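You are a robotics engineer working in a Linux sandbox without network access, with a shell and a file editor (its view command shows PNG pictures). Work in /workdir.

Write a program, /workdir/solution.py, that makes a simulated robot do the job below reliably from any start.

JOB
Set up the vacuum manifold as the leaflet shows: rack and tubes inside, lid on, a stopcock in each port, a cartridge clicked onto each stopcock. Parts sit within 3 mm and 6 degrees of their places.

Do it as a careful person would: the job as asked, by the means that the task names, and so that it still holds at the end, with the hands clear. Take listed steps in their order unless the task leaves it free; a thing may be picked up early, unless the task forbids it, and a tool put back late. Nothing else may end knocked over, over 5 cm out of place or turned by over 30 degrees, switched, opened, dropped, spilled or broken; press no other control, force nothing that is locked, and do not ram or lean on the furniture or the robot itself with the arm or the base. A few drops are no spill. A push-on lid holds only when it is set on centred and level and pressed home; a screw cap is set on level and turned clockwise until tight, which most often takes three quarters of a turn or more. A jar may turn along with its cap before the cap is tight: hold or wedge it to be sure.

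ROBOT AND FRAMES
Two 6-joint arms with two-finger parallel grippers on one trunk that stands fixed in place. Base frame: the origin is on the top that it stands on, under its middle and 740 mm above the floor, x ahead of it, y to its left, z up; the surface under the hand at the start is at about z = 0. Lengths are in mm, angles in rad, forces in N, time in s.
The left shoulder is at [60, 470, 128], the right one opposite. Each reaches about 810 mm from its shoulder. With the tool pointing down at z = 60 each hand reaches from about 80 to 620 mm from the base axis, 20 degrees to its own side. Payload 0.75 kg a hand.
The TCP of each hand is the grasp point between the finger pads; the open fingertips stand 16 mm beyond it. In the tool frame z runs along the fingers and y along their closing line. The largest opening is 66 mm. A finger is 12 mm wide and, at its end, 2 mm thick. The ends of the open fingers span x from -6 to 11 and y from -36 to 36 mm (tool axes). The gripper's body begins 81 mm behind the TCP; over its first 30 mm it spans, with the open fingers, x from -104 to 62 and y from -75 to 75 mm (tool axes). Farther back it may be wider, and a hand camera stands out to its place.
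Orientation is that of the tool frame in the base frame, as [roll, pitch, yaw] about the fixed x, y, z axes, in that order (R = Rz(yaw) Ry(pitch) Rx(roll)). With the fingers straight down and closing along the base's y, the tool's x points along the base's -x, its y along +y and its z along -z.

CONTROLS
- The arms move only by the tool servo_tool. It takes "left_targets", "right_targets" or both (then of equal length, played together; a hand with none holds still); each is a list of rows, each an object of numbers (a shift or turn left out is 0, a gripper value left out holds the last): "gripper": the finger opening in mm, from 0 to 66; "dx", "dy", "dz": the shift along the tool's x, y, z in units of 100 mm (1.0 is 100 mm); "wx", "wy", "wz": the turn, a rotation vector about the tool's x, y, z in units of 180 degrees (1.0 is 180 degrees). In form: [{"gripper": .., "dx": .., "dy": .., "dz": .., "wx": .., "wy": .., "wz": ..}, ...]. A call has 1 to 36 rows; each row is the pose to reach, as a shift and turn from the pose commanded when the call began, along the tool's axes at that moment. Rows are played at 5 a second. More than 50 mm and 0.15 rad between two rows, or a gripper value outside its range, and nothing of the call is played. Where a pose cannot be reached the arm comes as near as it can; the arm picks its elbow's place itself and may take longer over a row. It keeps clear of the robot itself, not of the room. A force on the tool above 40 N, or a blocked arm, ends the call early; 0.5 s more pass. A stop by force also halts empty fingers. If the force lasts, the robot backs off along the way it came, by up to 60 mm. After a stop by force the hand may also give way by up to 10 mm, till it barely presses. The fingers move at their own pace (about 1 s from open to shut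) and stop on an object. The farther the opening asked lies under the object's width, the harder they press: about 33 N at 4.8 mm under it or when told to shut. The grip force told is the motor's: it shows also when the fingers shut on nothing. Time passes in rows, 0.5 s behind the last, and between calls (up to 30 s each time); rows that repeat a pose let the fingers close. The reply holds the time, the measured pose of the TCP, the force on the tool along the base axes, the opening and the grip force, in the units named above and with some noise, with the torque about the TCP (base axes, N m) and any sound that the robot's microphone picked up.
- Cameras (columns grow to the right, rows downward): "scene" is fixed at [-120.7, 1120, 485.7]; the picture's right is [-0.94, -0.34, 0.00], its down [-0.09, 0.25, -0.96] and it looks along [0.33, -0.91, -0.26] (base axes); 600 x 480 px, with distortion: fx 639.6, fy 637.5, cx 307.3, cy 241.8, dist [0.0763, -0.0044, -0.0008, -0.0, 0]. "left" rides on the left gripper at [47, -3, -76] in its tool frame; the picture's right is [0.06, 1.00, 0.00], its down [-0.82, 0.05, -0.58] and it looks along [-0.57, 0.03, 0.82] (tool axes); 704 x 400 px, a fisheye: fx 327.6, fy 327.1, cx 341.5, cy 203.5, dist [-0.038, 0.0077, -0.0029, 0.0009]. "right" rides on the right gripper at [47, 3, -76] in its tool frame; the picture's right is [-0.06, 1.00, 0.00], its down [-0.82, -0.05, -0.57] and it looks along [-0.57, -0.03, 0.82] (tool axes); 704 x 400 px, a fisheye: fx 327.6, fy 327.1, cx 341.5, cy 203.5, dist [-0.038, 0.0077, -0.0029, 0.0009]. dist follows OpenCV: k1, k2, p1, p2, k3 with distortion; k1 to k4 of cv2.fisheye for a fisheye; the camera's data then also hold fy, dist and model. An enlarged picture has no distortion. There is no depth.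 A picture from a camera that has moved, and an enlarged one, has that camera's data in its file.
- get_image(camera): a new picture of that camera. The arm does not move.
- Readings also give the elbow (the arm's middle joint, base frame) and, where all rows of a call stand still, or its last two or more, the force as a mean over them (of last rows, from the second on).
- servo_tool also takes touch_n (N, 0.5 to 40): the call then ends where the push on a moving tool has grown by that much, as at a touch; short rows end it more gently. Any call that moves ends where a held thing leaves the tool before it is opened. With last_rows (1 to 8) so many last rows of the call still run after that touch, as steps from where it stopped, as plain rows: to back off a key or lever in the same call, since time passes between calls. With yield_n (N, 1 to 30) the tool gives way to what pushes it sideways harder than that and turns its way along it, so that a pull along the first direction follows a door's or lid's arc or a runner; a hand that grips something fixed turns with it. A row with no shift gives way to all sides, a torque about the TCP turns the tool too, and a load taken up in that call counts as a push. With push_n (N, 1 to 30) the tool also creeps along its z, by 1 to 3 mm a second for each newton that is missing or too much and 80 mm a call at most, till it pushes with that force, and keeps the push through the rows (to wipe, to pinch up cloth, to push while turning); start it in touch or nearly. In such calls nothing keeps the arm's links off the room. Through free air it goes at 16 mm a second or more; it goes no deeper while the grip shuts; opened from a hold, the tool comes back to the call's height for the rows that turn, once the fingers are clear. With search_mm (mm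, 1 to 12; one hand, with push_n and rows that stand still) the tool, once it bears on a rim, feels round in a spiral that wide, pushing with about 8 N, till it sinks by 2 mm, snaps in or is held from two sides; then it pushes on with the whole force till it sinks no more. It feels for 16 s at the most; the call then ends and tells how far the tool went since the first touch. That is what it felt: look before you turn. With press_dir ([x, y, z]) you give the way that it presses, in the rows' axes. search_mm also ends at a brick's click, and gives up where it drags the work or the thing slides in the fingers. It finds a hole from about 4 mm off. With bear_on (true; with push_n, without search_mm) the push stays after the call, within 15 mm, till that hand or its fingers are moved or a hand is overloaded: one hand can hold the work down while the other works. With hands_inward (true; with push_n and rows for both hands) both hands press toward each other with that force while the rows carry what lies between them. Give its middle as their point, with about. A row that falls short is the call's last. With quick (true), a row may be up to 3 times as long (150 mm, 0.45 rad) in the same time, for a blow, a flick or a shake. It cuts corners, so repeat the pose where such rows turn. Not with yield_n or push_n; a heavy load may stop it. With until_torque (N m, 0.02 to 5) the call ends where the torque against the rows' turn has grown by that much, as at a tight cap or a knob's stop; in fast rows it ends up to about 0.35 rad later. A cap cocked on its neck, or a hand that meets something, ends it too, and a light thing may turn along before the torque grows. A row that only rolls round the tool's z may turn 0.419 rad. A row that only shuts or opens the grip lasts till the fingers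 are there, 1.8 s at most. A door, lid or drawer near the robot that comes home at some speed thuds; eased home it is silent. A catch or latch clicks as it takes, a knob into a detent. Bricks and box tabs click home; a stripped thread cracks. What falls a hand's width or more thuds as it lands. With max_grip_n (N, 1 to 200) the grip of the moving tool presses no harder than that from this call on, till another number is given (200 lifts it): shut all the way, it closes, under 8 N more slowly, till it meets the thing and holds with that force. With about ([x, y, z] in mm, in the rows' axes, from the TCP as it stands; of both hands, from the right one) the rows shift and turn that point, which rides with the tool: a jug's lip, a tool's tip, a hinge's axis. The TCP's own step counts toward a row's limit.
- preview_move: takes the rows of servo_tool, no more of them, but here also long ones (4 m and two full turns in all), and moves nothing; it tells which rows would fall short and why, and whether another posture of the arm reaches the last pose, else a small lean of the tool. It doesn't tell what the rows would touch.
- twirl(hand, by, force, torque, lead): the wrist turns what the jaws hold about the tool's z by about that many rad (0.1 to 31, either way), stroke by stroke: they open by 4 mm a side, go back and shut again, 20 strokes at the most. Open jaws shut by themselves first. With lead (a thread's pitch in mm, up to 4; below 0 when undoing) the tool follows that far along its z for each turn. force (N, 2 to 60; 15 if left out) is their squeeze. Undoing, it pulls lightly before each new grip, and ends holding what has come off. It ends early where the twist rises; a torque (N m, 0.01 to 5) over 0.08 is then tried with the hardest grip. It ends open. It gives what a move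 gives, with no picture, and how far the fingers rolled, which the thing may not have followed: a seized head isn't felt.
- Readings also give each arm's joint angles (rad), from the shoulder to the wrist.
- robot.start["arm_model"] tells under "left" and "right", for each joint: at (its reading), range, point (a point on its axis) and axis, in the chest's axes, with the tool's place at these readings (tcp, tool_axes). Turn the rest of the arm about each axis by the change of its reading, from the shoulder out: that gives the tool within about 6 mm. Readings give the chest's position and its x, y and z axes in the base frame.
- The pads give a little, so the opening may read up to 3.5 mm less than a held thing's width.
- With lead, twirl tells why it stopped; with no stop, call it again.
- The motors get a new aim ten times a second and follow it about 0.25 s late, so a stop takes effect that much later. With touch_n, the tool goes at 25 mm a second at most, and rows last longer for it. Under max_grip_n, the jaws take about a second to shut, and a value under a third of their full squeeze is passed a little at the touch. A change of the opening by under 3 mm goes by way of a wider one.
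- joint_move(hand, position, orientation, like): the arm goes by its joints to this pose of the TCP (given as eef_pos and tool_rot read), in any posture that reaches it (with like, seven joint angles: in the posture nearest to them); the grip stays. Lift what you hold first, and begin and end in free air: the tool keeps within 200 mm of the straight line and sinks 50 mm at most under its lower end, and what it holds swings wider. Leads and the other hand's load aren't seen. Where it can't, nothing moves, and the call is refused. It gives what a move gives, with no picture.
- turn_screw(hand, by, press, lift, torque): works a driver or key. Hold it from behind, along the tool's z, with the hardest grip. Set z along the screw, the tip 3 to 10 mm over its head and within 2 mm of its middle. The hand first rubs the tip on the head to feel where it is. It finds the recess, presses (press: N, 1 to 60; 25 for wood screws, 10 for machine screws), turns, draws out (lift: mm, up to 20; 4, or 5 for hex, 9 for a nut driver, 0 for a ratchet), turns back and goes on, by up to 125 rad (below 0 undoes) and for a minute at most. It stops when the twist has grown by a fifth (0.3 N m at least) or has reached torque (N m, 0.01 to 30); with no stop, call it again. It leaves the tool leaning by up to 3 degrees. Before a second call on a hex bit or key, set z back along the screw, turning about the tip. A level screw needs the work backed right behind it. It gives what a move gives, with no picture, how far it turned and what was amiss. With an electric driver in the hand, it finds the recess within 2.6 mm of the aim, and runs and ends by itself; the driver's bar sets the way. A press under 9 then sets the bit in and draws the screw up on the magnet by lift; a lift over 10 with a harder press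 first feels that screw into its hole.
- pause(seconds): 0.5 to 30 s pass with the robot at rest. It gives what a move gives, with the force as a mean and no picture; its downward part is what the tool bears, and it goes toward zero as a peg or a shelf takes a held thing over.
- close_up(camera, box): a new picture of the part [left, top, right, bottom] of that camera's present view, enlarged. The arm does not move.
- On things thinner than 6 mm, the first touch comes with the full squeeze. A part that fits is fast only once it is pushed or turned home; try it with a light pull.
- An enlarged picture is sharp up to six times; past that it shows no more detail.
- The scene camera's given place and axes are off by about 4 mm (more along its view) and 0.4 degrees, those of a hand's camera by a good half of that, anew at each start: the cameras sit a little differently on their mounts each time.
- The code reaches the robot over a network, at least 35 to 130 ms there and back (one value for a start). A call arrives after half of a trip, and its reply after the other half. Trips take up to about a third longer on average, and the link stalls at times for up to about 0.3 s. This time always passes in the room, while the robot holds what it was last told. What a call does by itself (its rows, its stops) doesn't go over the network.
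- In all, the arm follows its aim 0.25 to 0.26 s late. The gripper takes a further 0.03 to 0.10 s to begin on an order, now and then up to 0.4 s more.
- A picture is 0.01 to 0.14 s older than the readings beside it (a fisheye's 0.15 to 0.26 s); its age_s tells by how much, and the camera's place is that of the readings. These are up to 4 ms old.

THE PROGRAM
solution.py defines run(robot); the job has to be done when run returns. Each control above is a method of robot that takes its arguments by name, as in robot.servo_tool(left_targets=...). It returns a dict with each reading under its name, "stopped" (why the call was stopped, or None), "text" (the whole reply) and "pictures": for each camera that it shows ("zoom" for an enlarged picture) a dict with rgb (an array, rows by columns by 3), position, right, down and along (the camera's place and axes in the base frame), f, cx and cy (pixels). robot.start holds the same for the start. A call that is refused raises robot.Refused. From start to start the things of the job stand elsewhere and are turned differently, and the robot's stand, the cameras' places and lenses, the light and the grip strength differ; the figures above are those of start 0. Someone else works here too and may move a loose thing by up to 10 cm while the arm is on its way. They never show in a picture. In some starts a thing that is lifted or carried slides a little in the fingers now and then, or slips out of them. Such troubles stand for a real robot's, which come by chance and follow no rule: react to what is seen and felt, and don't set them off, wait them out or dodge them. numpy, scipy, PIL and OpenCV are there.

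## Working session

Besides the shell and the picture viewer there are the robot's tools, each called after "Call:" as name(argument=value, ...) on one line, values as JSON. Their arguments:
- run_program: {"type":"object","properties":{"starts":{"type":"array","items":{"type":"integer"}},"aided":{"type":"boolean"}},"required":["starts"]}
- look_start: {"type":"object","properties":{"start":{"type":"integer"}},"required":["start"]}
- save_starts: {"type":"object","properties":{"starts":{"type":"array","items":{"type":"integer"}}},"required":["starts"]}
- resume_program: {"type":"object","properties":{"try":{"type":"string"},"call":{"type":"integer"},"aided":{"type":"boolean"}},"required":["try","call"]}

Start 0 reads:
time_s: 0.0
left_eef_pos: [347.0, 62.3, 253.2]
left_tool_rot: [3.122, -0.014, 3.135]
left_contact_force: [1.0, -0.2, -0.1]
left_ft_torque: [0.02, 0.0, 0.03]
left_finger_gap: 66.1
left_grip_force: 0.0
left_joint angles: [0.956, 0.653, 0.0, 0.497, 0.0, 2.016, 0.949]
left_elbow: [191.2, 283.7, 330.9]
right_eef_pos: [329.1, -258.6, 255.4]
right_tool_rot: [-3.129, -0.016, -3.14]
right_contact_force: [0.7, -0.5, -0.5]
right_ft_torque: [0.01, 0.0, 0.03]
right_finger_gap: 65.6
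right_grip_force: 0.1
right_joint angles: [0.665, -0.04, 0.0, 1.529, 0.002, 1.676, 0.663]
right_elbow: [94.7, -444.8, 431.5]
chest position: [-0.1, -0.1, 128.0]
chest axes: [[1.0, 0.0, 0.0], [0.0, 1.0, 0.0], [0.0, 0.0, 1.0]]
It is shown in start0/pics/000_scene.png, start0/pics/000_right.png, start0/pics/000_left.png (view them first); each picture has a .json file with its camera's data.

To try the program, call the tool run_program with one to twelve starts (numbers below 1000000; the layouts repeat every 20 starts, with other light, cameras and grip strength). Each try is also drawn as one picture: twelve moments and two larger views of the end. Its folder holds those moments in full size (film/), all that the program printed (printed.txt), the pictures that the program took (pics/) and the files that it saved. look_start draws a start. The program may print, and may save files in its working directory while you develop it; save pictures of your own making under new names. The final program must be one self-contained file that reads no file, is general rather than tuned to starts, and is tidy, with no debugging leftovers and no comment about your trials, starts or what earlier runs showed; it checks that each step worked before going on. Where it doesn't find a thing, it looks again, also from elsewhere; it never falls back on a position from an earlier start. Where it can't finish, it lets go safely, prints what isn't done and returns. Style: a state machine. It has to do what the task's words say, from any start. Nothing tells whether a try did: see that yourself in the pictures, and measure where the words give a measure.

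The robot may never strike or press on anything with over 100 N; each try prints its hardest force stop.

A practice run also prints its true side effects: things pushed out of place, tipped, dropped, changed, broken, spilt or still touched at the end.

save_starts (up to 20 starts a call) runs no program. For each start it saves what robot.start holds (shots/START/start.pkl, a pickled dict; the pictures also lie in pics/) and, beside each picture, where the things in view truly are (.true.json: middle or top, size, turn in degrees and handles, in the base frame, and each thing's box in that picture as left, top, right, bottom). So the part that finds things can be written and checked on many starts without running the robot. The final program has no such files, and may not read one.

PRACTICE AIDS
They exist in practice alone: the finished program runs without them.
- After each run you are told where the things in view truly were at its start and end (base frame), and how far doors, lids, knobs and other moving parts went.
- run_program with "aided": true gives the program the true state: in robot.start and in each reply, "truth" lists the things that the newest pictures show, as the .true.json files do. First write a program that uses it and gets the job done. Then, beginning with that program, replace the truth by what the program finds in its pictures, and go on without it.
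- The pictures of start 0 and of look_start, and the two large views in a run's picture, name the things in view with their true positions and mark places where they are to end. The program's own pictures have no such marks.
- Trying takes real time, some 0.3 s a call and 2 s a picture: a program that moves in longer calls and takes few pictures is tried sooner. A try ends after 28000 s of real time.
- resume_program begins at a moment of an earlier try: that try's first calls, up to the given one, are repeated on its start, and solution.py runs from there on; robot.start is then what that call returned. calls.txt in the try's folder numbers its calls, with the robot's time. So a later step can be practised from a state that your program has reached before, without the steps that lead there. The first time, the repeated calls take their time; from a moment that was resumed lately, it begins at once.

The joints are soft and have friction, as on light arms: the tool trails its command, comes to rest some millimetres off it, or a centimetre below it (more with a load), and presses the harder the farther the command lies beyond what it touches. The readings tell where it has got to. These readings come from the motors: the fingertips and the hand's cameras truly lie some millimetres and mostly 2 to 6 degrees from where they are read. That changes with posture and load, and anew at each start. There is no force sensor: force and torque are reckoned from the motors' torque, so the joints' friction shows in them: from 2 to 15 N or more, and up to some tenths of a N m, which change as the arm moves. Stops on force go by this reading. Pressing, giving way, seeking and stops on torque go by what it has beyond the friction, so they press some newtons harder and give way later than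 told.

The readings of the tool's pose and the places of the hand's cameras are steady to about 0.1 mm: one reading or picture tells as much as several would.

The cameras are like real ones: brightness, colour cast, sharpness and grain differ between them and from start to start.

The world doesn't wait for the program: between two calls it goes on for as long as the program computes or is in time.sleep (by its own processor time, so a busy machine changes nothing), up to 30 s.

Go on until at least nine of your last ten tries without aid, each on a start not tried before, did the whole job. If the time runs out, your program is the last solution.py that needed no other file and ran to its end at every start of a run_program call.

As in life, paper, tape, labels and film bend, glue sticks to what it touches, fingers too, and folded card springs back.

```bash
cd /workdir; ls -laR . | head -50; cat start0/pics/*.json; nproc; free -g; python3 -V; pip list 2>/dev/null
```

```text
.:
total 16
drwxr-xr-x  4 agent agent 4096 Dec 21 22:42 .
drwxr-xr-x 22 root  root  4096 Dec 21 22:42 ..
drwxr-xr-x  2 agent agent 4096 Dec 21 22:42 pics
drwxr-xr-x  3 agent agent 4096 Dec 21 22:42 start0

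./pics:
total 8
drwxr-xr-x 2 agent agent 4096 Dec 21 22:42 .
drwxr-xr-x 4 agent agent 4096 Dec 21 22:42 ..

./start0:
total 12
drwxr-xr-x 3 agent agent 4096 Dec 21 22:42 .
drwxr-xr-x 4 agent agent 4096 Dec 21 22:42 ..
drwxr-xr-x 2 agent agent 4096 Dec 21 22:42 pics

./start0/pics:
total 1024
drwxr-xr-x 2 agent agent   4096 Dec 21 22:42 .
drwxr-xr-x 3 agent agent   4096 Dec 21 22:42 ..
-rw-r--r-- 1 agent agent    269 Jan  1  1970 000_left.json
-rw-r--r-- 1 agent agent 358683 Jan  1  1970 000_left.png
-rw-r--r-- 1 agent agent    274 Jan  1  1970 000_right.json
-rw-r--r-- 1 agent agent 323165 Jan  1  1970 000_right.png
-rw-r--r-- 1 agent agent    273 Jan  1  1970 000_scene.json
-rw-r--r-- 1 agent agent 342909 Jan  1  1970 000_scene.png
{"position": [301.0, 58.1, 329.4], "right": [-0.0538, 0.9983, 0.0203], "down": [0.8242, 0.033, 0.5654], "along": [0.5637, 0.0471, -0.8246], "f": 327.6, "cx": 341.5, "cy": 203.5, "fy": 327.1, "dist": [-0.038, 0.0077, -0.0029, 0.0009], "model": "fisheye", "age_s": 0.207}{"position": [282.8, -255.3, 331.4], "right": [0.0569, 0.9983, -0.0123], "down": [0.8254, -0.0401, 0.5632], "along": [0.5618, -0.0422, -0.8262], "f": 327.6, "cx": 341.5, "cy": 203.5, "fy": 327.1, "dist": [-0.038, 0.0077, -0.0029, 0.0009], "model": "fisheye", "age_s": 0.165}{"position": [-120.7, 1120.0, 485.7], "right": [-0.9397, -0.3421, 0.0], "down": [-0.0902, 0.2478, -0.9646], "along": [0.33, -0.9064, -0.2637], "f": 639.6, "cx": 307.3, "cy": 241.8, "fy": 637.5, "dist": [0.0763, -0.0044, -0.0008, -0.0, 0], "model": "radial", "age_s": 0.091}2
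               total        used        free      shared  buff/cache   available
Mem:               3           0           3           0           0           3
Swap:              0           0           0
Python 3.13.15
```

View /workdir/start0/pics/000_scene.png

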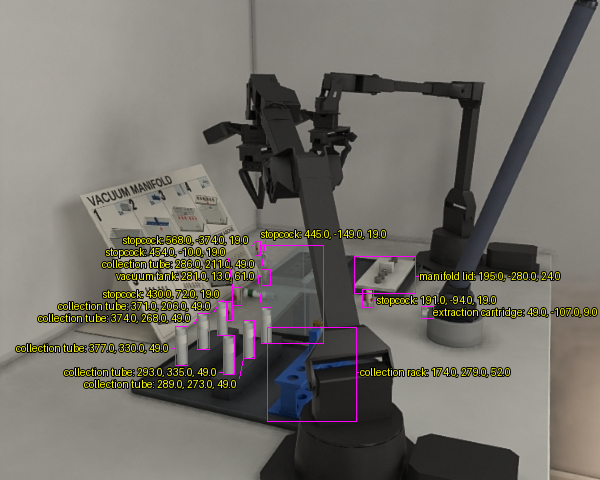

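View /workdir/start0/pics/000_right.png

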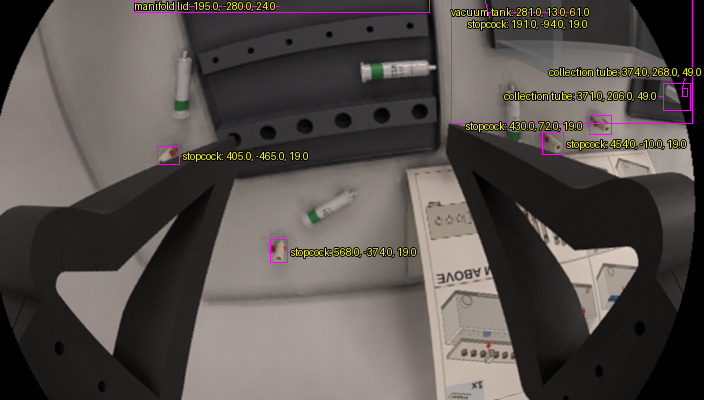

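View /workdir/start0/pics/000_left.png

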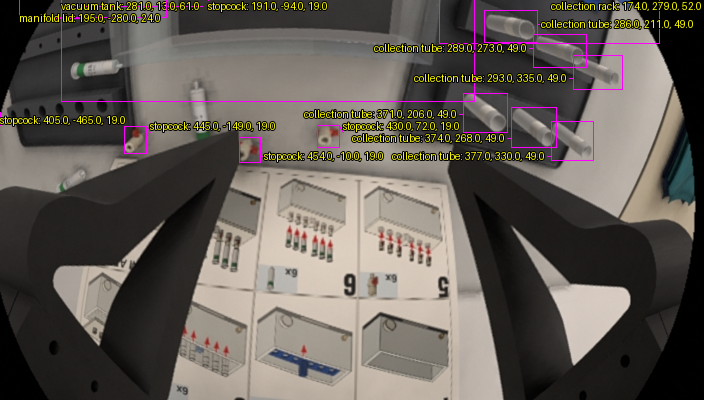

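Call:
save_starts(starts=[0,1,2,3,4,5,6,7,8,9,10,11,12,13,14,15,16,17,18,19])

```text
shots/0: start.pkl, pics/000_scene.true.json, pics/000_right.true.json, pics/000_left.true.json
shots/1: start.pkl, pics/000_scene.true.json, pics/000_right.true.json, pics/000_left.true.json
shots/2: start.pkl, pics/000_scene.true.json, pics/000_right.true.json, pics/000_left.true.json
shots/3: start.pkl, pics/000_scene.true.json, pics/000_right.true.json, pics/000_left.true.json
shots/4: start.pkl, pics/000_scene.true.json, pics/000_right.true.json, pics/000_left.true.json
shots/5: start.pkl, pics/000_scene.true.json, pics/000_right.true.json, pics/000_left.true.json
shots/6: start.pkl, pics/000_scene.true.json, pics/000_right.true.json, pics/000_left.true.json
shots/7: start.pkl, pics/000_scene.true.json, pics/000_right.true.json, pics/000_left.true.json
shots/8: start.pkl, pics/000_scene.true.json, pics/000_right.true.json, pics/000_left.true.json
shots/9: start.pkl, pics/000_scene.true.json, pics/000_right.true.json, pics/000_left.true.json
shots/10: start.pkl, pics/000_scene.true.json, pics/000_right.true.json, pics/000_left.true.json
shots/11: start.pkl, pics/000_scene.true.json, pics/000_right.true.json, pics/000_left.true.json
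shots/12: start.pkl, pics/000_scene.true.json, pics/000_right.true.json, pics/000_left.true.json
shots/13: start.pkl, pics/000_scene.true.json, pics/000_right.true.json, pics/000_left.true.json
shots/14: start.pkl, pics/000_scene.true.json, pics/000_right.true.json, pics/000_left.true.json
shots/15: start.pkl, pics/000_scene.true.json, pics/000_right.true.json, pics/000_left.true.json
shots/16: start.pkl, pics/000_scene.true.json, pics/000_right.true.json, pics/000_left.true.json
shots/17: start.pkl, pics/000_scene.true.json, pics/000_right.true.json, pics/000_left.true.json
shots/18: start.pkl, pics/000_scene.true.json, pics/000_right.true.json, pics/000_left.true.json
shots/19: start.pkl, pics/000_scene.true.json, pics/000_right.true.json, pics/000_left.true.json
```

Call:
look_start(start=1)

```text
time_s: 0.0
left_eef_pos: [286.9, 27.6, 252.9]
left_tool_rot: [3.121, -0.01, 3.137]
left_contact_force: [-1.4, 0.8, -1.1]
left_ft_torque: [-0.04, 0.03, -0.02]
left_finger_gap: 65.9
left_grip_force: 0.0
left_joint angles: [1.098, 0.641, 0.0, 0.52, 0.0, 2.005, 1.089]
left_elbow: [165.4, 267.5, 329.7]
right_eef_pos: [308.3, -282.9, 322.5]
right_tool_rot: [-3.131, -0.014, 3.142]
right_contact_force: [0.3, 0.1, 0.6]
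right_ft_torque: [-0.02, 0.02, -0.01]
right_finger_gap: 66.1
right_grip_force: 0.1
right_joint angles: [0.644, -0.105, 0.0, 1.372, 0.002, 1.892, 0.644]
right_elbow: [83.4, -452.0, 433.6]
chest position: [0.1, -0.0, 128.1]
chest axes: [[1.0, 0.0004, 0.0], [-0.0004, 1.0, 0.0], [0.0, 0.0, 1.0]]
pictures: runs/002_start1/pics/000_scene.png, runs/002_start1/pics/000_right.png, runs/002_start1/pics/000_left.png
```

View /workdir/runs/002_start1/pics/000_scene.png

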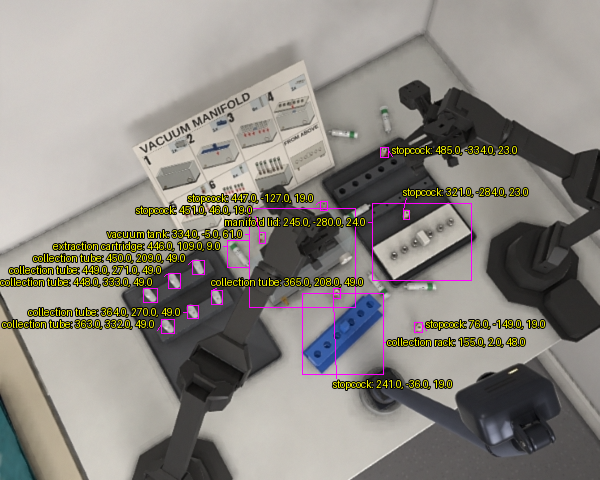

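```bash
cd /workdir; mkdir -p v; cat > mont.py <<'E'
import cv2,numpy as np,sys
def mont(files,cols,out,scale=1.0,labels=None):
    ims=[cv2.imread(f) if isinstance(f,str) else f for f in files]
    h=max(i.shape[0] for i in ims);w=max(i.shape[1] for i in ims)
    rows=(len(ims)+cols-1)//cols
    M=np.zeros((rows*h,cols*w,3),np.uint8)
    for k,i in enumerate(ims):
        i=i.copy()
        cv2.putText(i,str(labels[k] if labels else k),(5,20),0,0.7,(0,255,255),2)
        M[k//cols*h:k//cols*h+i.shape[0],k%cols*w:k%cols*w+i.shape[1]]=i
    if scale!=1: M=cv2.resize(M,None,fx=scale,fy=scale,interpolation=cv2.INTER_AREA if scale<1 else cv2.INTER_CUBIC)
    cv2.imwrite(out,M)
if __name__=='__main__':
    mont(sys.argv[4:],int(sys.argv[2]),sys.argv[1],float(sys.argv[3]),[f.split('/')[-1][:-4] for f in sys.argv[4:]])
E
python3 -c "
from mont import *
mont([f'shots/{i}/pics/000_scene.png' for i in range(0,9)],3,'v/m0.png',1,list(range(0,9)))
mont([f'shots/{i}/pics/000_scene.png' for i in range(9,20)],4,'v/m1.png',0.8,list(range(9,20)))
"
cat > alltrue.py <<'E'
import json,pickle
def things(s):
    T={}
    for c in ('scene','left','right'):
        for t in json.load(open(f'shots/{s}/pics/000_{c}.true.json'))['things']:
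            T[(t['name'],tuple(t['centre']))]=t
    return list(T.values())
if __name__=='__main__':
  for s in range(20):
    d=pickle.load(open(f'shots/{s}/start.pkl','rb'))
    p=d['pictures']['scene']
    print('==',s,p['position'],p['f'],p['rgb'].shape,d['pictures']['left']['f'],d['left_eef_pos'],d['right_eef_pos'])
    by={}
    for t in things(s): by.setdefault(t['name'],[]).append(t)
    for n,l in by.items():
        print('  ',n,l[0]['size'],' '.join('(%d,%d,%d|%d,%d)'%(*t['centre'],t['yaw'],t['tilt']) for t in l))
E
python3 alltrue.py
```

```text
== 0 [-120.7 1120.   485.7] 639.6 (480, 600, 3) 327.6 [347.0, 62.3, 253.2] [329.1, -258.6, 255.4]
   vacuum tank [224.0, 112.0, 121.0] (281,13,61|-87,0)
   collection rack [198.0, 66.0, 96.0] (174,279,52|-93,0)
   collection tube [16.0, 16.0, 90.0] (293,335,49|-93,0) (289,273,49|-93,0) (286,211,49|-93,0) (377,330,49|-93,0) (374,268,49|-93,0) (371,206,49|-93,0)
   manifold lid [224.0, 92.0, 40.0] (195,-280,24|-90,0)
   stopcock [12.0, 20.0, 37.0] (430,72,19|-172,0) (405,-465,19|-166,0) (454,-10,19|162,0) (568,-374,19|-7,0) (191,-94,19|79,0) (445,-149,19|-94,0)
   extraction cartridge [20.0, 20.0, 74.0] (49,-107,9|-32,88)
== 1 [ -65.   234.  1455.8] 639.6 (480, 600, 3) 327.6 [286.9, 27.6, 252.9] [308.3, -282.9, 322.5]
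   vacuum tank [224.0, 112.0, 121.0] (334,-5,61|-87,0)
   collection rack [198.0, 66.0, 96.0] (155,2,48|-78,0)
   collection tube [16.0, 16.0, 90.0] (363,332,49|-89,0) (364,270,49|-89,0) (365,208,49|-89,0) (448,333,49|-89,0) (449,271,49|-89,0) (450,209,49|-89,0)
   manifold lid [224.0, 92.0, 40.0] (245,-280,24|-90,0)
   stopcock [12.0, 20.0, 37.0] (451,46,19|-142,0) (76,-149,19|59,0) (447,-127,19|83,0) (241,-36,19|27,0) (321,-284,23|68,0) (485,-334,23|-62,0)
   extraction cartridge [20.0, 20.0, 74.0] (446,109,9|-85,88)
== 2 [-200.5  301.1 1490. ] 639.6 (480, 600, 3) 327.6 [300.1, 470.6, 324.0] [292.1, -299.4, 331.7]
   vacuum tank [224.0, 112.0, 121.0] (190,-66,61|-174,0)
   collection rack [198.0, 66.0, 96.0] (250,270,52|-90,0)
   collection tube [16.0, 16.0, 90.0] (365,332,49|-90,0) (365,270,49|-90,0) (365,208,49|-90,0) (450,332,49|-90,0) (450,270,49|-90,0) (450,208,49|-90,0)
   manifold lid [224.0, 92.0, 40.0] (245,-280,24|-90,0)
   stopcock [12.0, 20.0, 37.0] (482,-42,19|29,0) (420,-30,19|145,0) (138,-303,5|-85,90) (131,-284,19|72,0) (332,-249,23|-17,0) (447,-467,19|56,0)
   extraction cartridge [20.0, 20.0, 74.0] (416,39,9|-5,88)
== 3 [-168.9 1159.5 1266.1] 639.6 (480, 600, 3) 327.6 [287.8, 21.0, 252.7] [343.4, -238.0, 255.7]
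   vacuum tank [224.0, 112.0, 121.0] (335,-5,61|-90,0)
   collection rack [198.0, 66.0, 96.0] (234,278,52|-97,0)
   collection tube [16.0, 16.0, 90.0] (356,325,49|-97,0) (348,263,49|-97,0) (340,202,49|-97,0) (440,314,49|-97,0) (432,252,49|-97,0) (424,191,49|-97,0)
   manifold lid [224.0, 92.0, 40.0] (245,-280,24|-90,0)
   stopcock [12.0, 20.0, 37.0] (214,46,19|-118,0) (485,-241,9|-92,90) (251,-3,19|38,0) (432,-129,19|-168,0) (349,-148,19|-32,0)
   extraction cartridge [20.0, 20.0, 74.0] (604,-295,9|-133,88) (433,-16,8|71,88)
== 4 [ -13.8    2.9 1100.5] 639.6 (480, 600, 3) 327.6 [286.4, 36.5, 254.1] [406.7, -361.3, 256.5]
   vacuum tank [224.0, 112.0, 121.0] (333,7,61|-173,0)
   collection rack [198.0, 66.0, 96.0] (181,258,52|-96,0)
   collection tube [16.0, 16.0, 90.0] (302,307,49|-96,0) (295,245,49|-96,0) (288,183,49|-96,0) (387,297,49|-96,0) (380,236,49|-96,0) (373,174,49|-96,0)
   manifold lid [224.0, 92.0, 40.0] (245,-280,24|-90,0)
   stopcock [12.0, 20.0, 37.0] (120,-135,19|-70,0) (531,-397,12|85,122) (411,-96,19|-167,0) (487,-26,19|-56,0) (406,-301,23|-155,0) (322,-156,19|-50,0)
   extraction cartridge [20.0, 20.0, 74.0] (405,-242,12|-23,88)
== 5 [-283.1 -126.9 1537.3] 639.6 (480, 600, 3) 327.6 [300.2, 469.4, 324.2] [302.6, -442.5, 344.4]
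   vacuum tank [224.0, 112.0, 121.0] (280,9,61|-89,0)
   collection rack [198.0, 66.0, 96.0] (184,273,52|-93,0)
   collection tube [16.0, 16.0, 90.0] (302,329,49|-93,0) (298,267,49|-93,0) (295,205,49|-93,0) (387,324,49|-93,0) (383,262,49|-93,0) (380,200,49|-93,0)
   manifold lid [224.0, 92.0, 40.0] (195,-280,24|-90,0)
   stopcock [12.0, 20.0, 37.0] (120,-13,19|52,0) (423,-22,19|-27,0) (434,-112,19|-177,0) (73,-213,19|-131,0) (174,-15,19|-160,0) (120,-212,19|-31,0)
   extraction cartridge [20.0, 20.0, 74.0] (378,-270,41|28,0)
== 6 [   5.2 -138.1 1191.9] 480.2 (480, 600, 3) 327.6 [395.6, 468.5, 248.1] [321.8, -266.8, 256.7]
   vacuum tank [224.0, 112.0, 121.0] (484,-46,61|101,0)
   collection rack [198.0, 66.0, 96.0] (302,215,52|-89,0)
   collection tube [16.0, 16.0, 90.0] (416,278,49|-89,0) (417,216,49|-89,0) (418,154,49|-89,0) (501,279,49|-89,0) (502,217,49|-89,0) (503,155,49|-89,0)
   manifold lid [224.0, 92.0, 40.0] (328,-335,24|93,0)
   stopcock [12.0, 20.0, 37.0] (361,-151,19|-26,0) (226,-312,19|136,0) (467,-519,19|177,0) (195,-265,19|-150,0) (502,-539,19|3,0) (563,-460,19|-105,0)
   extraction cartridge [20.0, 20.0, 74.0] (322,-122,9|-176,88)
== 7 [  38.7  241.4 1113.9] 468.0 (480, 600, 3) 327.6 [395.8, 469.4, 299.3] [300.7, -291.1, 306.2]
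   vacuum tank [224.0, 112.0, 121.0] (226,6,61|-60,0)
   collection rack [198.0, 66.0, 96.0] (252,269,52|-90,0)
   collection tube [16.0, 16.0, 90.0] (366,332,49|-90,0) (367,270,49|-90,0) (367,208,49|-90,0) (451,333,49|-90,0) (452,271,49|-90,0) (452,209,49|-90,0)
   manifold lid [224.0, 92.0, 40.0] (245,-280,24|-90,0)
   stopcock [12.0, 20.0, 37.0] (475,100,19|100,0) (546,-429,19|-5,0) (491,-128,19|95,0) (418,-149,12|76,105) (368,-68,19|-55,0) (498,-240,23|28,0)
   extraction cartridge [20.0, 20.0, 74.0] (461,-59,9|69,88)
== 8 [  92.1   71.8 1196.1] 518.0 (480, 600, 3) 327.6 [287.5, 23.9, 254.2] [338.2, -292.0, 286.4]
   vacuum tank [224.0, 112.0, 121.0] (417,-35,61|-18,0)
   collection rack [198.0, 66.0, 96.0] (277,233,52|-96,0)
   collection tube [16.0, 16.0, 90.0] (398,284,49|-96,0) (392,222,49|-96,0) (386,160,49|-96,0) (482,276,49|-96,0) (476,214,49|-96,0) (470,152,49|-96,0)
   manifold lid [224.0, 92.0, 40.0] (295,-330,24|-90,0)
   stopcock [12.0, 20.0, 37.0] (456,-411,9|107,90) (166,-278,19|-64,0) (315,-181,19|62,0) (247,52,19|129,0) (376,-199,19|40,0) (474,-317,23|-100,0)
   extraction cartridge [20.0, 20.0, 74.0] (540,-323,12|180,88)
== 9 [-134.6  483.2  961.7] 522.5 (480, 600, 3) 327.6 [299.7, 470.1, 315.4] [314.4, -390.9, 321.0]
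   vacuum tank [224.0, 112.0, 121.0] (240,-11,61|-67,0)
   collection rack [198.0, 66.0, 96.0] (198,261,52|-89,0)
   collection tube [16.0, 16.0, 90.0] (312,324,49|-89,0) (313,262,49|-89,0) (314,200,49|-89,0) (397,325,49|-89,0) (398,263,49|-89,0) (399,201,49|-89,0)
   manifold lid [224.0, 92.0, 40.0] (195,-280,24|-90,0)
   stopcock [12.0, 20.0, 37.0] (546,-285,19|-16,0) (466,-465,19|-73,0) (358,12,19|-1,0) (432,-175,9|-77,90) (274,-282,23|64,0) (367,-72,19|-144,0)
   extraction cartridge [20.0, 20.0, 74.0] (277,-237,12|145,88)
== 10 [ -86.5  189.7 1461.4] 598.2 (480, 600, 3) 327.6 [395.3, 472.2, 249.5] [295.0, -340.0, 256.6]
   vacuum tank [224.0, 112.0, 121.0] (335,-5,61|-90,0)
   collection rack [198.0, 66.0, 96.0] (191,291,52|-99,0)
   collection tube [16.0, 16.0, 90.0] (314,333,49|-99,0) (304,272,49|-99,0) (294,211,49|-99,0) (398,320,49|-99,0) (388,259,49|-99,0) (378,197,49|-99,0)
   manifold lid [224.0, 92.0, 40.0] (245,-280,24|-90,0)
   stopcock [12.0, 20.0, 37.0] (490,-343,23|-118,0) (248,44,19|92,0) (97,-59,19|-159,0) (319,-482,19|83,0) (563,-253,19|58,0) (476,-272,23|107,0)
   extraction cartridge [20.0, 20.0, 74.0] (406,-140,8|-90,88)
== 11 [ -59.9   28.1 1036. ] 618.2 (480, 600, 3) 327.6 [286.5, 35.2, 253.2] [291.7, -300.6, 344.1]
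   vacuum tank [224.0, 112.0, 121.0] (335,-5,61|-90,0)
   collection rack [198.0, 66.0, 96.0] (184,254,52|-108,0)
   collection tube [16.0, 16.0, 90.0] (306,318,49|-93,0) (303,256,49|-93,0) (299,194,49|-93,0) (391,313,49|-93,0) (387,251,49|-93,0) (384,189,49|-93,0)
   manifold lid [224.0, 92.0, 40.0] (245,-280,24|-90,0)
   stopcock [12.0, 20.0, 37.0] (414,-242,23|127,0) (176,77,19|-139,0) (333,-148,19|-128,0) (477,-92,19|8,0) (407,-142,19|-111,0) (499,-382,23|-167,0)
   extraction cartridge [20.0, 20.0, 74.0] (216,-73,9|-119,88)
== 12 [  36.9  -33.1 1171.2] 455.6 (480, 600, 3) 327.6 [396.3, 470.3, 298.1] [310.3, -281.5, 304.4]
   vacuum tank [224.0, 112.0, 121.0] (290,-43,61|16,0)
   collection rack [198.0, 66.0, 96.0] (181,186,52|-85,0)
   collection tube [16.0, 16.0, 90.0] (289,259,49|-85,0) (295,197,49|-85,0) (301,136,49|-85,0) (374,267,49|-85,0) (380,205,49|-85,0) (386,144,49|-85,0)
   manifold lid [224.0, 92.0, 40.0] (245,-330,24|-90,0)
   stopcock [12.0, 20.0, 37.0] (561,-531,19|140,0) (518,-344,19|115,0) (395,-164,19|-117,0) (403,-411,23|-147,0) (97,-283,19|34,0) (256,-502,19|48,0)
   extraction cartridge [20.0, 20.0, 74.0] (316,-323,13|11,88)
== 13 [-117.4  -95.5 1494.3] 639.6 (480, 600, 3) 327.6 [286.9, 29.2, 253.3] [390.8, -379.4, 255.6]
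   vacuum tank [224.0, 112.0, 121.0] (322,14,61|-94,0)
   collection rack [198.0, 66.0, 96.0] (250,270,52|-90,0)
   collection tube [16.0, 16.0, 90.0] (365,332,49|-90,0) (365,270,49|-90,0) (365,208,49|-90,0) (450,332,49|-90,0) (450,270,49|-90,0) (450,208,49|-90,0)
   manifold lid [224.0, 92.0, 40.0] (245,-280,24|-90,0)
   stopcock [12.0, 20.0, 37.0] (249,-142,19|177,0) (314,-199,23|-32,0) (205,-18,19|-165,0) (330,-235,23|-167,0) (431,-46,19|41,0) (663,-280,19|76,0)
   extraction cartridge [20.0, 20.0, 74.0] (537,-303,9|2,88)
== 14 [ 107.    97.  1080.6] 418.2 (480, 600, 3) 327.6 [286.3, 34.0, 254.6] [331.1, -254.6, 256.8]
   vacuum tank [224.0, 112.0, 121.0] (266,-11,61|166,0)
   collection rack [198.0, 66.0, 96.0] (180,247,52|-85,0)
   collection tube [16.0, 16.0, 90.0] (290,318,49|-85,0) (295,256,49|-85,0) (300,195,49|-85,0) (374,325,49|-85,0) (380,264,49|-85,0) (385,202,49|-85,0)
   manifold lid [224.0, 92.0, 40.0] (245,-280,24|-90,0)
   stopcock [12.0, 20.0, 37.0] (285,-435,19|-139,0) (417,-144,19|127,0) (487,-20,19|-136,0) (391,-193,23|-7,0) (521,-343,19|34,0) (392,-250,11|-144,90)
   extraction cartridge [20.0, 20.0, 74.0] (86,-225,9|-122,88)
== 15 [ -21.1  738.8 1113.4] 639.6 (480, 600, 3) 327.6 [287.7, 20.3, 253.9] [316.5, -314.8, 281.3]
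   vacuum tank [224.0, 112.0, 121.0] (253,-54,61|-176,0)
   collection rack [198.0, 66.0, 96.0] (243,207,52|97,0)
   collection tube [16.0, 16.0, 90.0] (359,275,49|-93,0) (355,213,49|-93,0) (352,151,49|-93,0) (444,270,49|-93,0) (440,208,49|-93,0) (436,146,49|-93,0)
   manifold lid [224.0, 92.0, 40.0] (278,-313,24|-90,0)
   stopcock [12.0, 20.0, 37.0] (530,-542,19|160,0) (365,-379,23|17,0) (474,-252,23|171,0) (406,-56,19|-87,0) (669,-334,19|-140,0) (488,-508,19|-18,0)
   extraction cartridge [20.0, 20.0, 74.0] (476,-41,9|19,88)
== 16 [  37.6    4.8 1209.5] 444.3 (480, 600, 3) 327.6 [300.2, 471.3, 323.1] [301.2, -366.1, 328.4]
   vacuum tank [224.0, 112.0, 121.0] (196,2,61|-70,0)
   collection rack [198.0, 66.0, 96.0] (268,285,52|-63,0)
   collection tube [16.0, 16.0, 90.0] (364,337,49|-90,0) (364,275,49|-90,0) (364,213,49|-90,0) (449,337,49|-90,0) (449,275,49|-90,0) (449,213,49|-90,0)
   manifold lid [224.0, 92.0, 40.0] (241,-273,24|-90,0)
   stopcock [12.0, 20.0, 37.0] (431,-44,19|-135,0) (384,66,19|-3,0) (332,-343,23|-12,0) (398,-252,9|95,90) (541,-382,19|87,0) (278,-416,19|23,0)
   extraction cartridge [20.0, 20.0, 74.0] (411,-110,8|-50,88)
== 17 [ -77.5   87.4 1118. ] 424.6 (480, 600, 3) 327.6 [300.2, 470.9, 324.0] [257.1, -330.7, 374.7]
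   vacuum tank [224.0, 112.0, 121.0] (304,16,61|-87,0)
   collection rack [198.0, 66.0, 96.0] (200,270,52|-90,0)
   collection tube [16.0, 16.0, 90.0] (315,332,49|-90,0) (315,270,49|-90,0) (315,208,49|-90,0) (400,332,49|-90,0) (400,270,49|-90,0) (400,208,49|-90,0)
   manifold lid [224.0, 92.0, 40.0] (195,-280,24|-90,0)
   stopcock [12.0, 20.0, 37.0] (189,35,19|-109,0) (434,-173,23|-179,0) (425,49,19|109,0) (477,-436,19|90,0) (93,-226,7|86,90) (276,-228,23|-11,0)
   extraction cartridge [20.0, 20.0, 74.0] (284,-430,8|55,88)
== 18 [-112.1  406.8 1013.3] 456.7 (480, 600, 3) 327.6 [396.2, 468.6, 287.5] [321.3, -405.4, 295.0]
   vacuum tank [224.0, 112.0, 121.0] (182,6,61|-109,0)
   collection rack [198.0, 66.0, 96.0] (178,280,52|-78,0)
   collection tube [16.0, 16.0, 90.0] (265,332,49|-90,0) (265,270,49|-90,0) (265,208,49|-90,0) (350,332,49|-90,0) (350,270,49|-90,0) (350,208,49|-90,0)
   manifold lid [224.0, 92.0, 40.0] (145,-280,24|-90,0)
   stopcock [12.0, 20.0, 37.0] (556,-276,19|0,0) (327,-25,19|116,0) (324,60,19|-133,0) (347,-523,19|67,0) (395,-249,23|76,0) (7,-294,19|-145,0)
   extraction cartridge [20.0, 20.0, 74.0] (290,-358,12|177,88)
== 19 [  15.6  270.2 1099. ] 522.9 (480, 600, 3) 327.6 [300.0, 469.7, 324.0] [270.5, -228.5, 333.3]
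   vacuum tank [224.0, 112.0, 121.0] (216,12,61|166,0)
   collection rack [198.0, 66.0, 96.0] (175,275,52|-93,0)
   collection tube [16.0, 16.0, 90.0] (293,332,49|-93,0) (290,270,49|-93,0) (287,208,49|-93,0) (378,328,49|-93,0) (375,266,49|-93,0) (372,204,49|-93,0)
   manifold lid [224.0, 92.0, 40.0] (245,-280,24|-90,0)
   stopcock [12.0, 20.0, 37.0] (451,-40,19|167,0) (487,-220,23|145,0) (420,-53,19|2,0) (316,-331,23|-122,0) (553,-338,19|-154,0) (239,-111,19|-126,0)
   extraction cartridge [20.0, 20.0, 74.0] (465,37,9|-98,88)
```

View /workdir/v/m0.png

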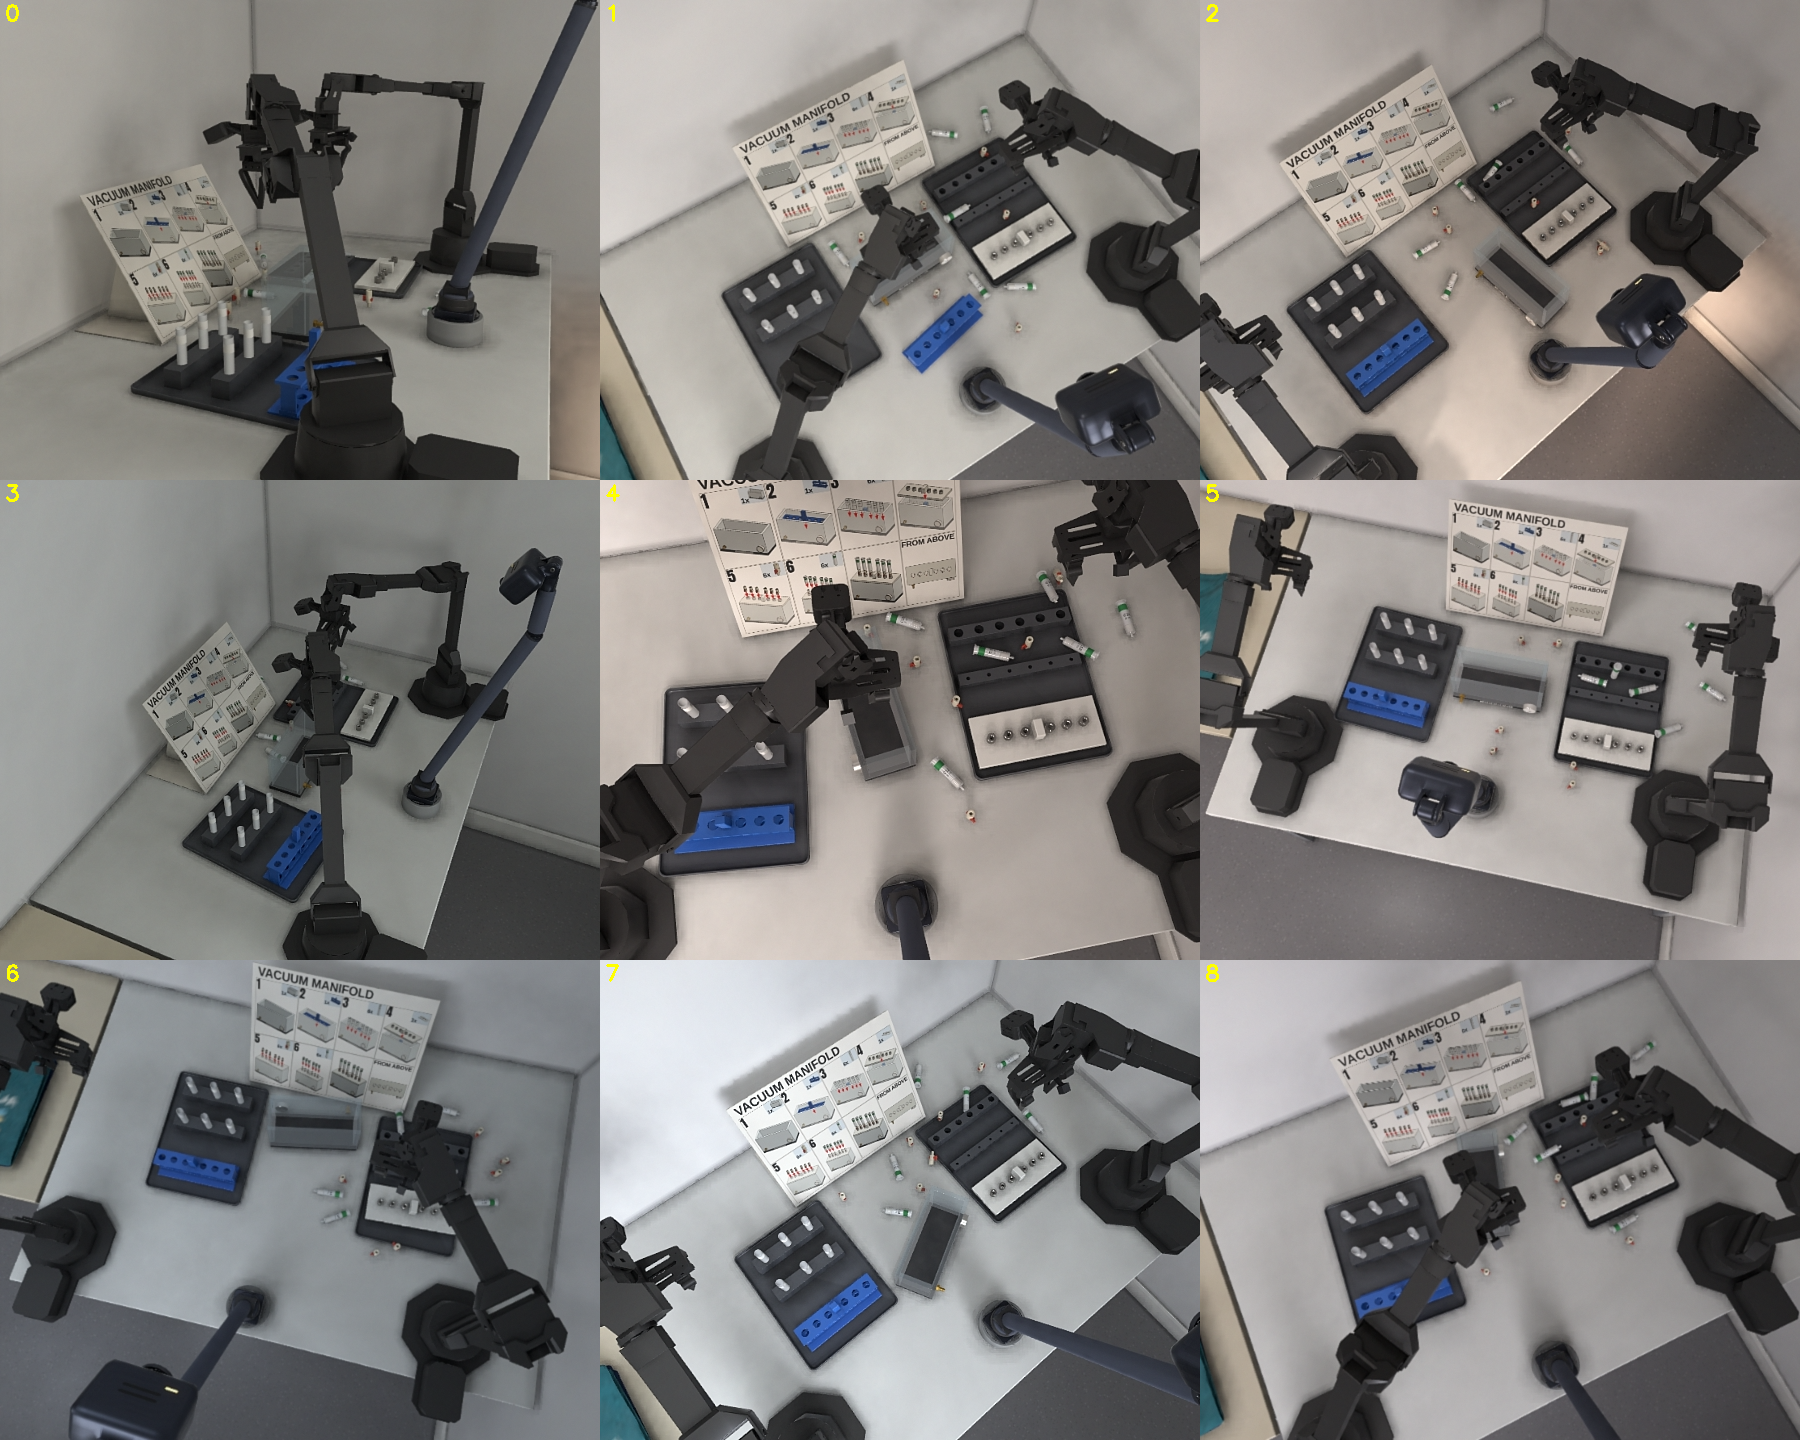

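View /workdir/v/m1.png

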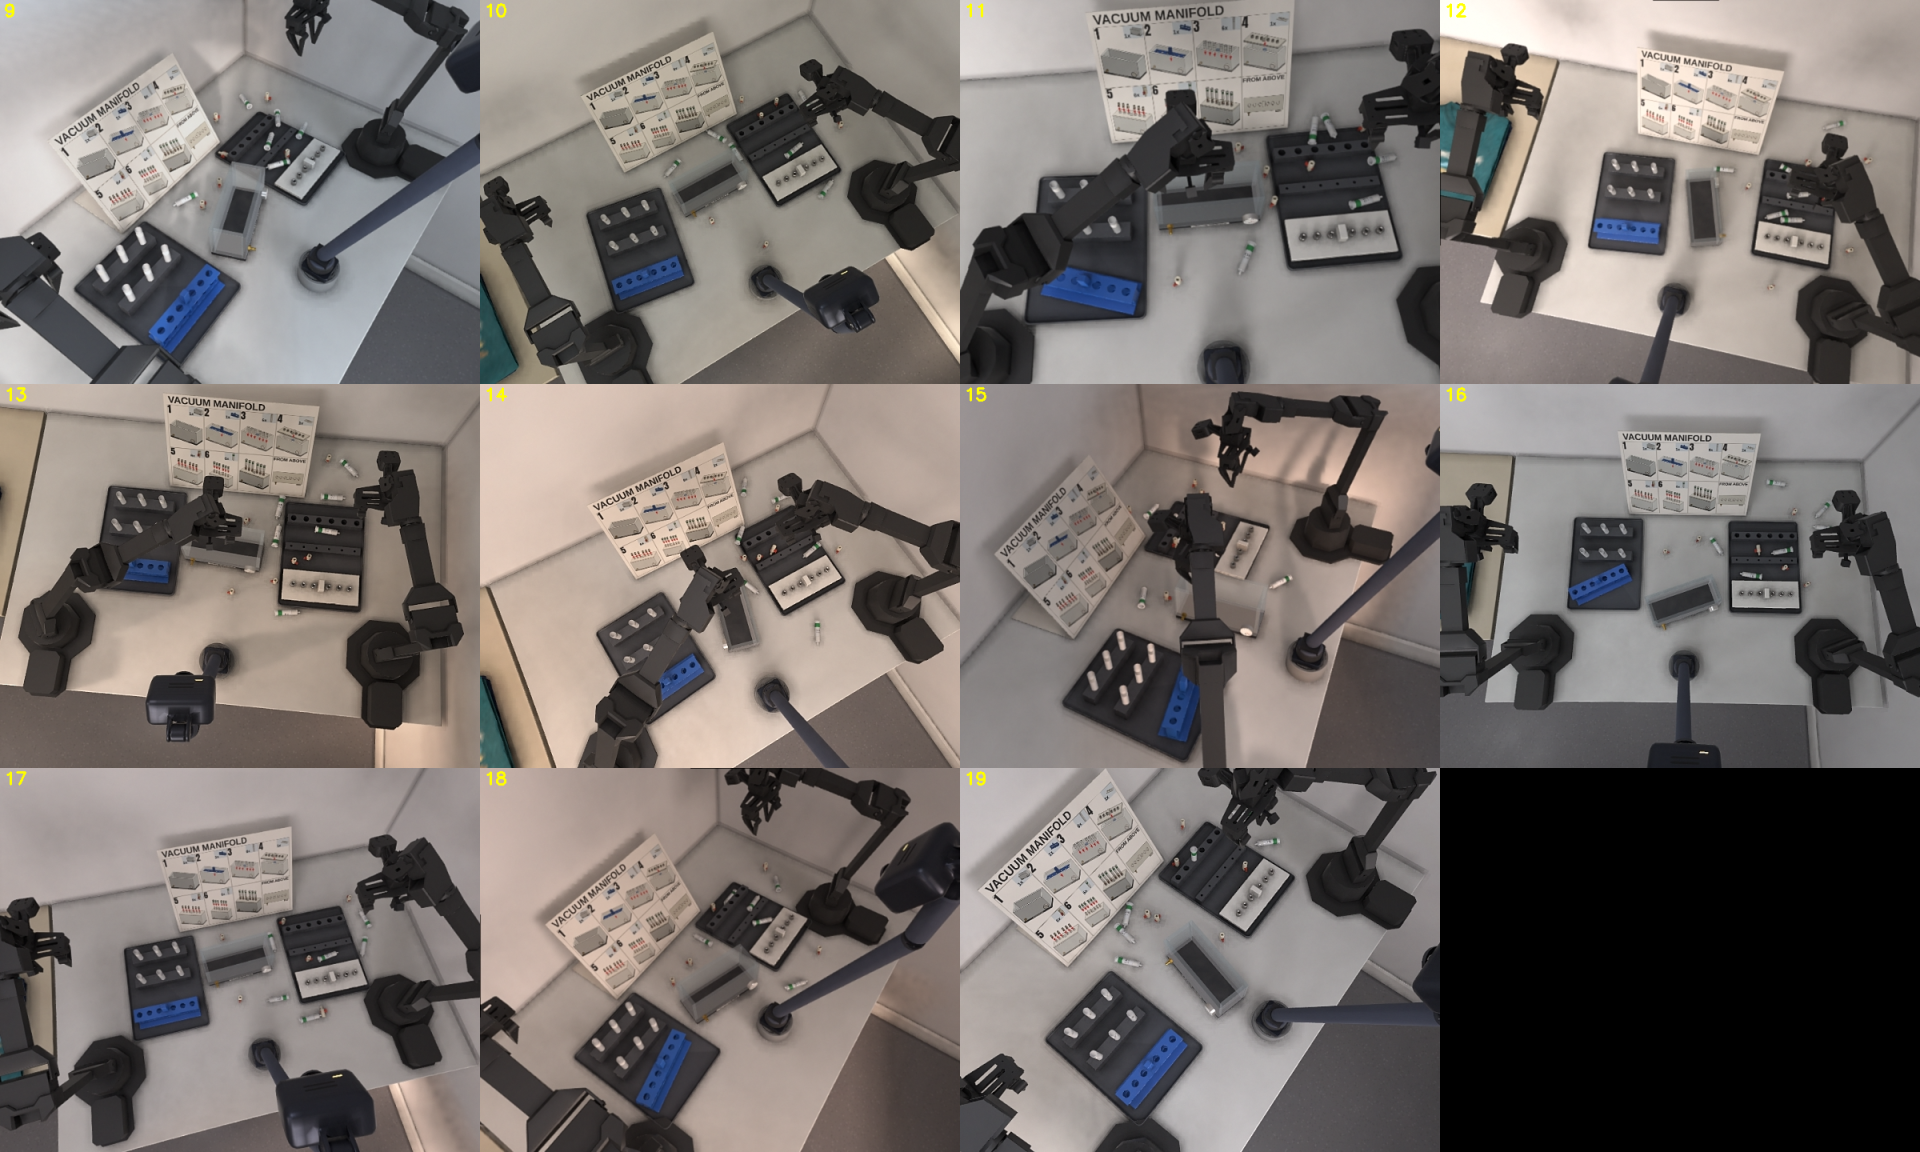

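```bash
cd /workdir; cat > solution.py <<'E'
import numpy as np, cv2, json, time, os
def run(robot):
    print(json.dumps(robot.start.get('truth'),indent=0)[:6000].replace('\n',' '))
    print(os.getcwd(), os.cpu_count())
    for box in ([80,0,380,160],[85,0,230,110],[220,0,370,110],[110,70,250,165],[230,60,370,150],[360,200,520,300],[330,100,550,220],[230,200,350,320],[50,300,220,400],[50,190,220,310],[330,270,400,350]):
        r=robot.close_up(camera='scene',box=box)
        print(r['text'], {k:(v if k!='rgb' else v.shape) for k,v in r['pictures']['zoom'].items()})
    r=robot.get_image(camera='left')
    print(r['text'])
    r=robot.close_up(camera='left',box=[250,100,450,250])
    print(r['text'], {k:(v if k!='rgb' else v.shape) for k,v in r['pictures']['zoom'].items()})
    r=robot.servo_tool(left_targets=[dict(dz=-0.1)])
    print(r['text'], r.keys(), r['pictures'].keys())
    r=robot.pause(seconds=0.5)
    print(r['text'], r.keys(), r['pictures'].keys())
    r=robot.preview_move(left_targets=[dict(dz=-0.1),dict(dz=-5)])
    print(r['text'], r.keys(), r['pictures'].keys())
E
```

```text
(no output)
```

Call:
run_program(starts=[4], aided=true)

```text
start 4: the program ran to its end; ended at 4 s after 16 calls; force stops 0; side effects: none; picture: runs/003_start4/film.png
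truly, at the start (base frame, mm): vacuum tank middle [333.0, 7.0, 61.0], turned -173.0 degrees; collection rack middle [181.0, 258.0, 52.0], turned -96.0 degrees; collection tube middle [302.0, 307.0, 49.0], turned -96.0 degrees; collection tube middle [295.0, 245.0, 49.0], turned -96.0 degrees; collection tube middle [288.0, 183.0, 49.0], turned -96.0 degrees; collection tube middle [387.0, 297.0, 49.0], turned -96.0 degrees; collection tube middle [380.0, 236.0, 49.0], turned -96.0 degrees; collection tube middle [373.0, 174.0, 49.0], turned -96.0 degrees; manifold lid middle [245.0, -280.0, 24.0], turned -90.0 degrees; stopcock middle [120.0, -135.0, 19.0], turned -70.0 degrees; stopcock middle [531.0, -397.0, 12.0], turned 85.0 degrees; stopcock middle [411.0, -96.0, 19.0], turned -167.0 degrees; stopcock middle [487.0, -26.0, 19.0], turned -56.0 degrees; stopcock middle [406.0, -301.0, 23.0], turned -155.0 degrees; stopcock middle [322.0, -156.0, 19.0], turned -50.0 degrees; extraction cartridge middle [405.0, -242.0, 12.0], turned -23.0 degrees
truly, at the end (base frame, mm): vacuum tank middle [333.0, 7.0, 61.0], turned -173.0 degrees; collection rack middle [181.0, 258.0, 52.0], turned -96.0 degrees; collection tube middle [302.0, 307.0, 49.0], turned -96.0 degrees; collection tube middle [295.0, 245.0, 49.0], turned -96.0 degrees; collection tube middle [288.0, 183.0, 49.0], turned -96.0 degrees; collection tube middle [387.0, 297.0, 49.0], turned -96.0 degrees; collection tube middle [380.0, 236.0, 49.0], turned -96.0 degrees; collection tube middle [373.0, 174.0, 49.0], turned -96.0 degrees; manifold lid middle [245.0, -280.0, 24.0], turned -90.0 degrees; stopcock middle [120.0, -135.0, 19.0], turned -70.0 degrees; stopcock middle [531.0, -397.0, 12.0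], turned 85.0 degrees; stopcock middle [411.0, -96.0, 19.0], turned -167.0 degrees; stopcock middle [487.0, -26.0, 19.0], turned -56.0 degrees; stopcock middle [406.0, -301.0, 23.0], turned -155.0 degrees; stopcock middle [322.0, -156.0, 19.0], turned -50.0 degrees; extraction cartridge middle [405.0, -242.0, 12.0], turned -23.0 degrees
nt angles: [1.089, 0.611, 0.0, 0.525, 0.0, 2.03, 1.084]
left_elbow: [164.7, 272.4, 340.7]
right_eef_pos: [406.7, -361.3, 256.6]
right_tool_rot: [-3.134, -0.019, -3.14]
right_contact_force: [-0.1, -0.2, 0.8]
right_ft_torque: [0.03, 0.01, -0.01]
right_finger_gap: 65.8
right_grip_force: 0.1
right_joint angles: [0.305, 0.031, 0.0, 1.438, 0.0, 1.691, 0.302]
right_elbow: [127.0, -450.2, 427.6]
left joints allow a turn about the tool's z of: [4.014, -1.92]
chest position: [-0.1, -0.1, 128.0]
chest axes: [[1.0, 0.0, 0.0], [0.0, 1.0, 0.0], [0.0, 0.0, 1.0]] dict_keys(['stopped', 'text', 'time_s', 'left_eef_pos', 'left_tool_rot', 'left_contact_force', 'left_ft_torque', 'left_finger_gap', 'left_grip_force', 'left_joint angles', 'left_elbow', 'right_eef_pos', 'right_tool_rot', 'right_contact_force', 'right_ft_torque', 'right_finger_gap', 'right_grip_force', 'right_joint angles', 'right_elbow', "left joints allow a turn about the tool's z of", 'chest position', 'chest axes', 'truth', 'pictures']) dict_keys([])
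time_s: 3.9
left_eef_pos: [286.2, 37.0, 266.1]
left_tool_rot: [3.121, -0.011, 3.136]
left_contact_force: [-3.7, 6.4, -3.0]
left_mean force: [-2.85, 5.71, -3.51]
left_ft_torque: [-0.09, 0.01, -0.01]
left_finger_gap: 66.0
left_grip_force: 0.0
left_joint angles: [1.089, 0.614, 0.0, 0.52, 0.0, 2.032, 1.084]
left_elbow: [164.1, 276.3, 338.2]
right_eef_pos: [406.7, -361.3, 256.6]
right_tool_rot: [-3.134, -0.019, -3.14]
right_contact_force: [0.3, 0.2, -0.4]
right_mean force: [0.09, -0.14, -0.12]
right_ft_torque: [0.01, -0.06, -0.01]
right_finger_gap: 65.8
right_grip_force: 0.1
right_joint angles: [0.305, 0.031, 0.0, 1.438, 0.0, 1.691, 0.302]
right_elbow: [127.0, -450.2, 427.6]
chest position: [-0.1, -0.1, 128.0]
chest axes: [[1.0, 0.0, 0.0], [0.0, 1.0, 0.0], [0.0, 0.0, 1.0]] dict_keys(['stopped', 'text', 'time_s', 'left_eef_pos', 'left_tool_rot', 'left_contact_force', 'left_mean force', 'left_ft_torque', 'left_finger_gap', 'left_grip_force', 'left_joint angles', 'left_elbow', 'right_eef_pos', 'right_tool_rot', 'right_contact_force', 'right_mean force', 'right_ft_torque', 'right_finger_gap', 'right_grip_force', 'right_joint angles', 'right_elbow', 'chest position', 'chest axes', 'truth', 'pictures']) dict_keys([])
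left hand would fall short: row 2 (row 2: joint 5 at its end (1 is at the shoulder); short by 486.0 mm and 0.0 rad; no clear posture reaches the last pose from here) dict_keys(['stopped', 'text', 'left hand would fall short', 'truth', 'pictures']) dict_keys([])
```

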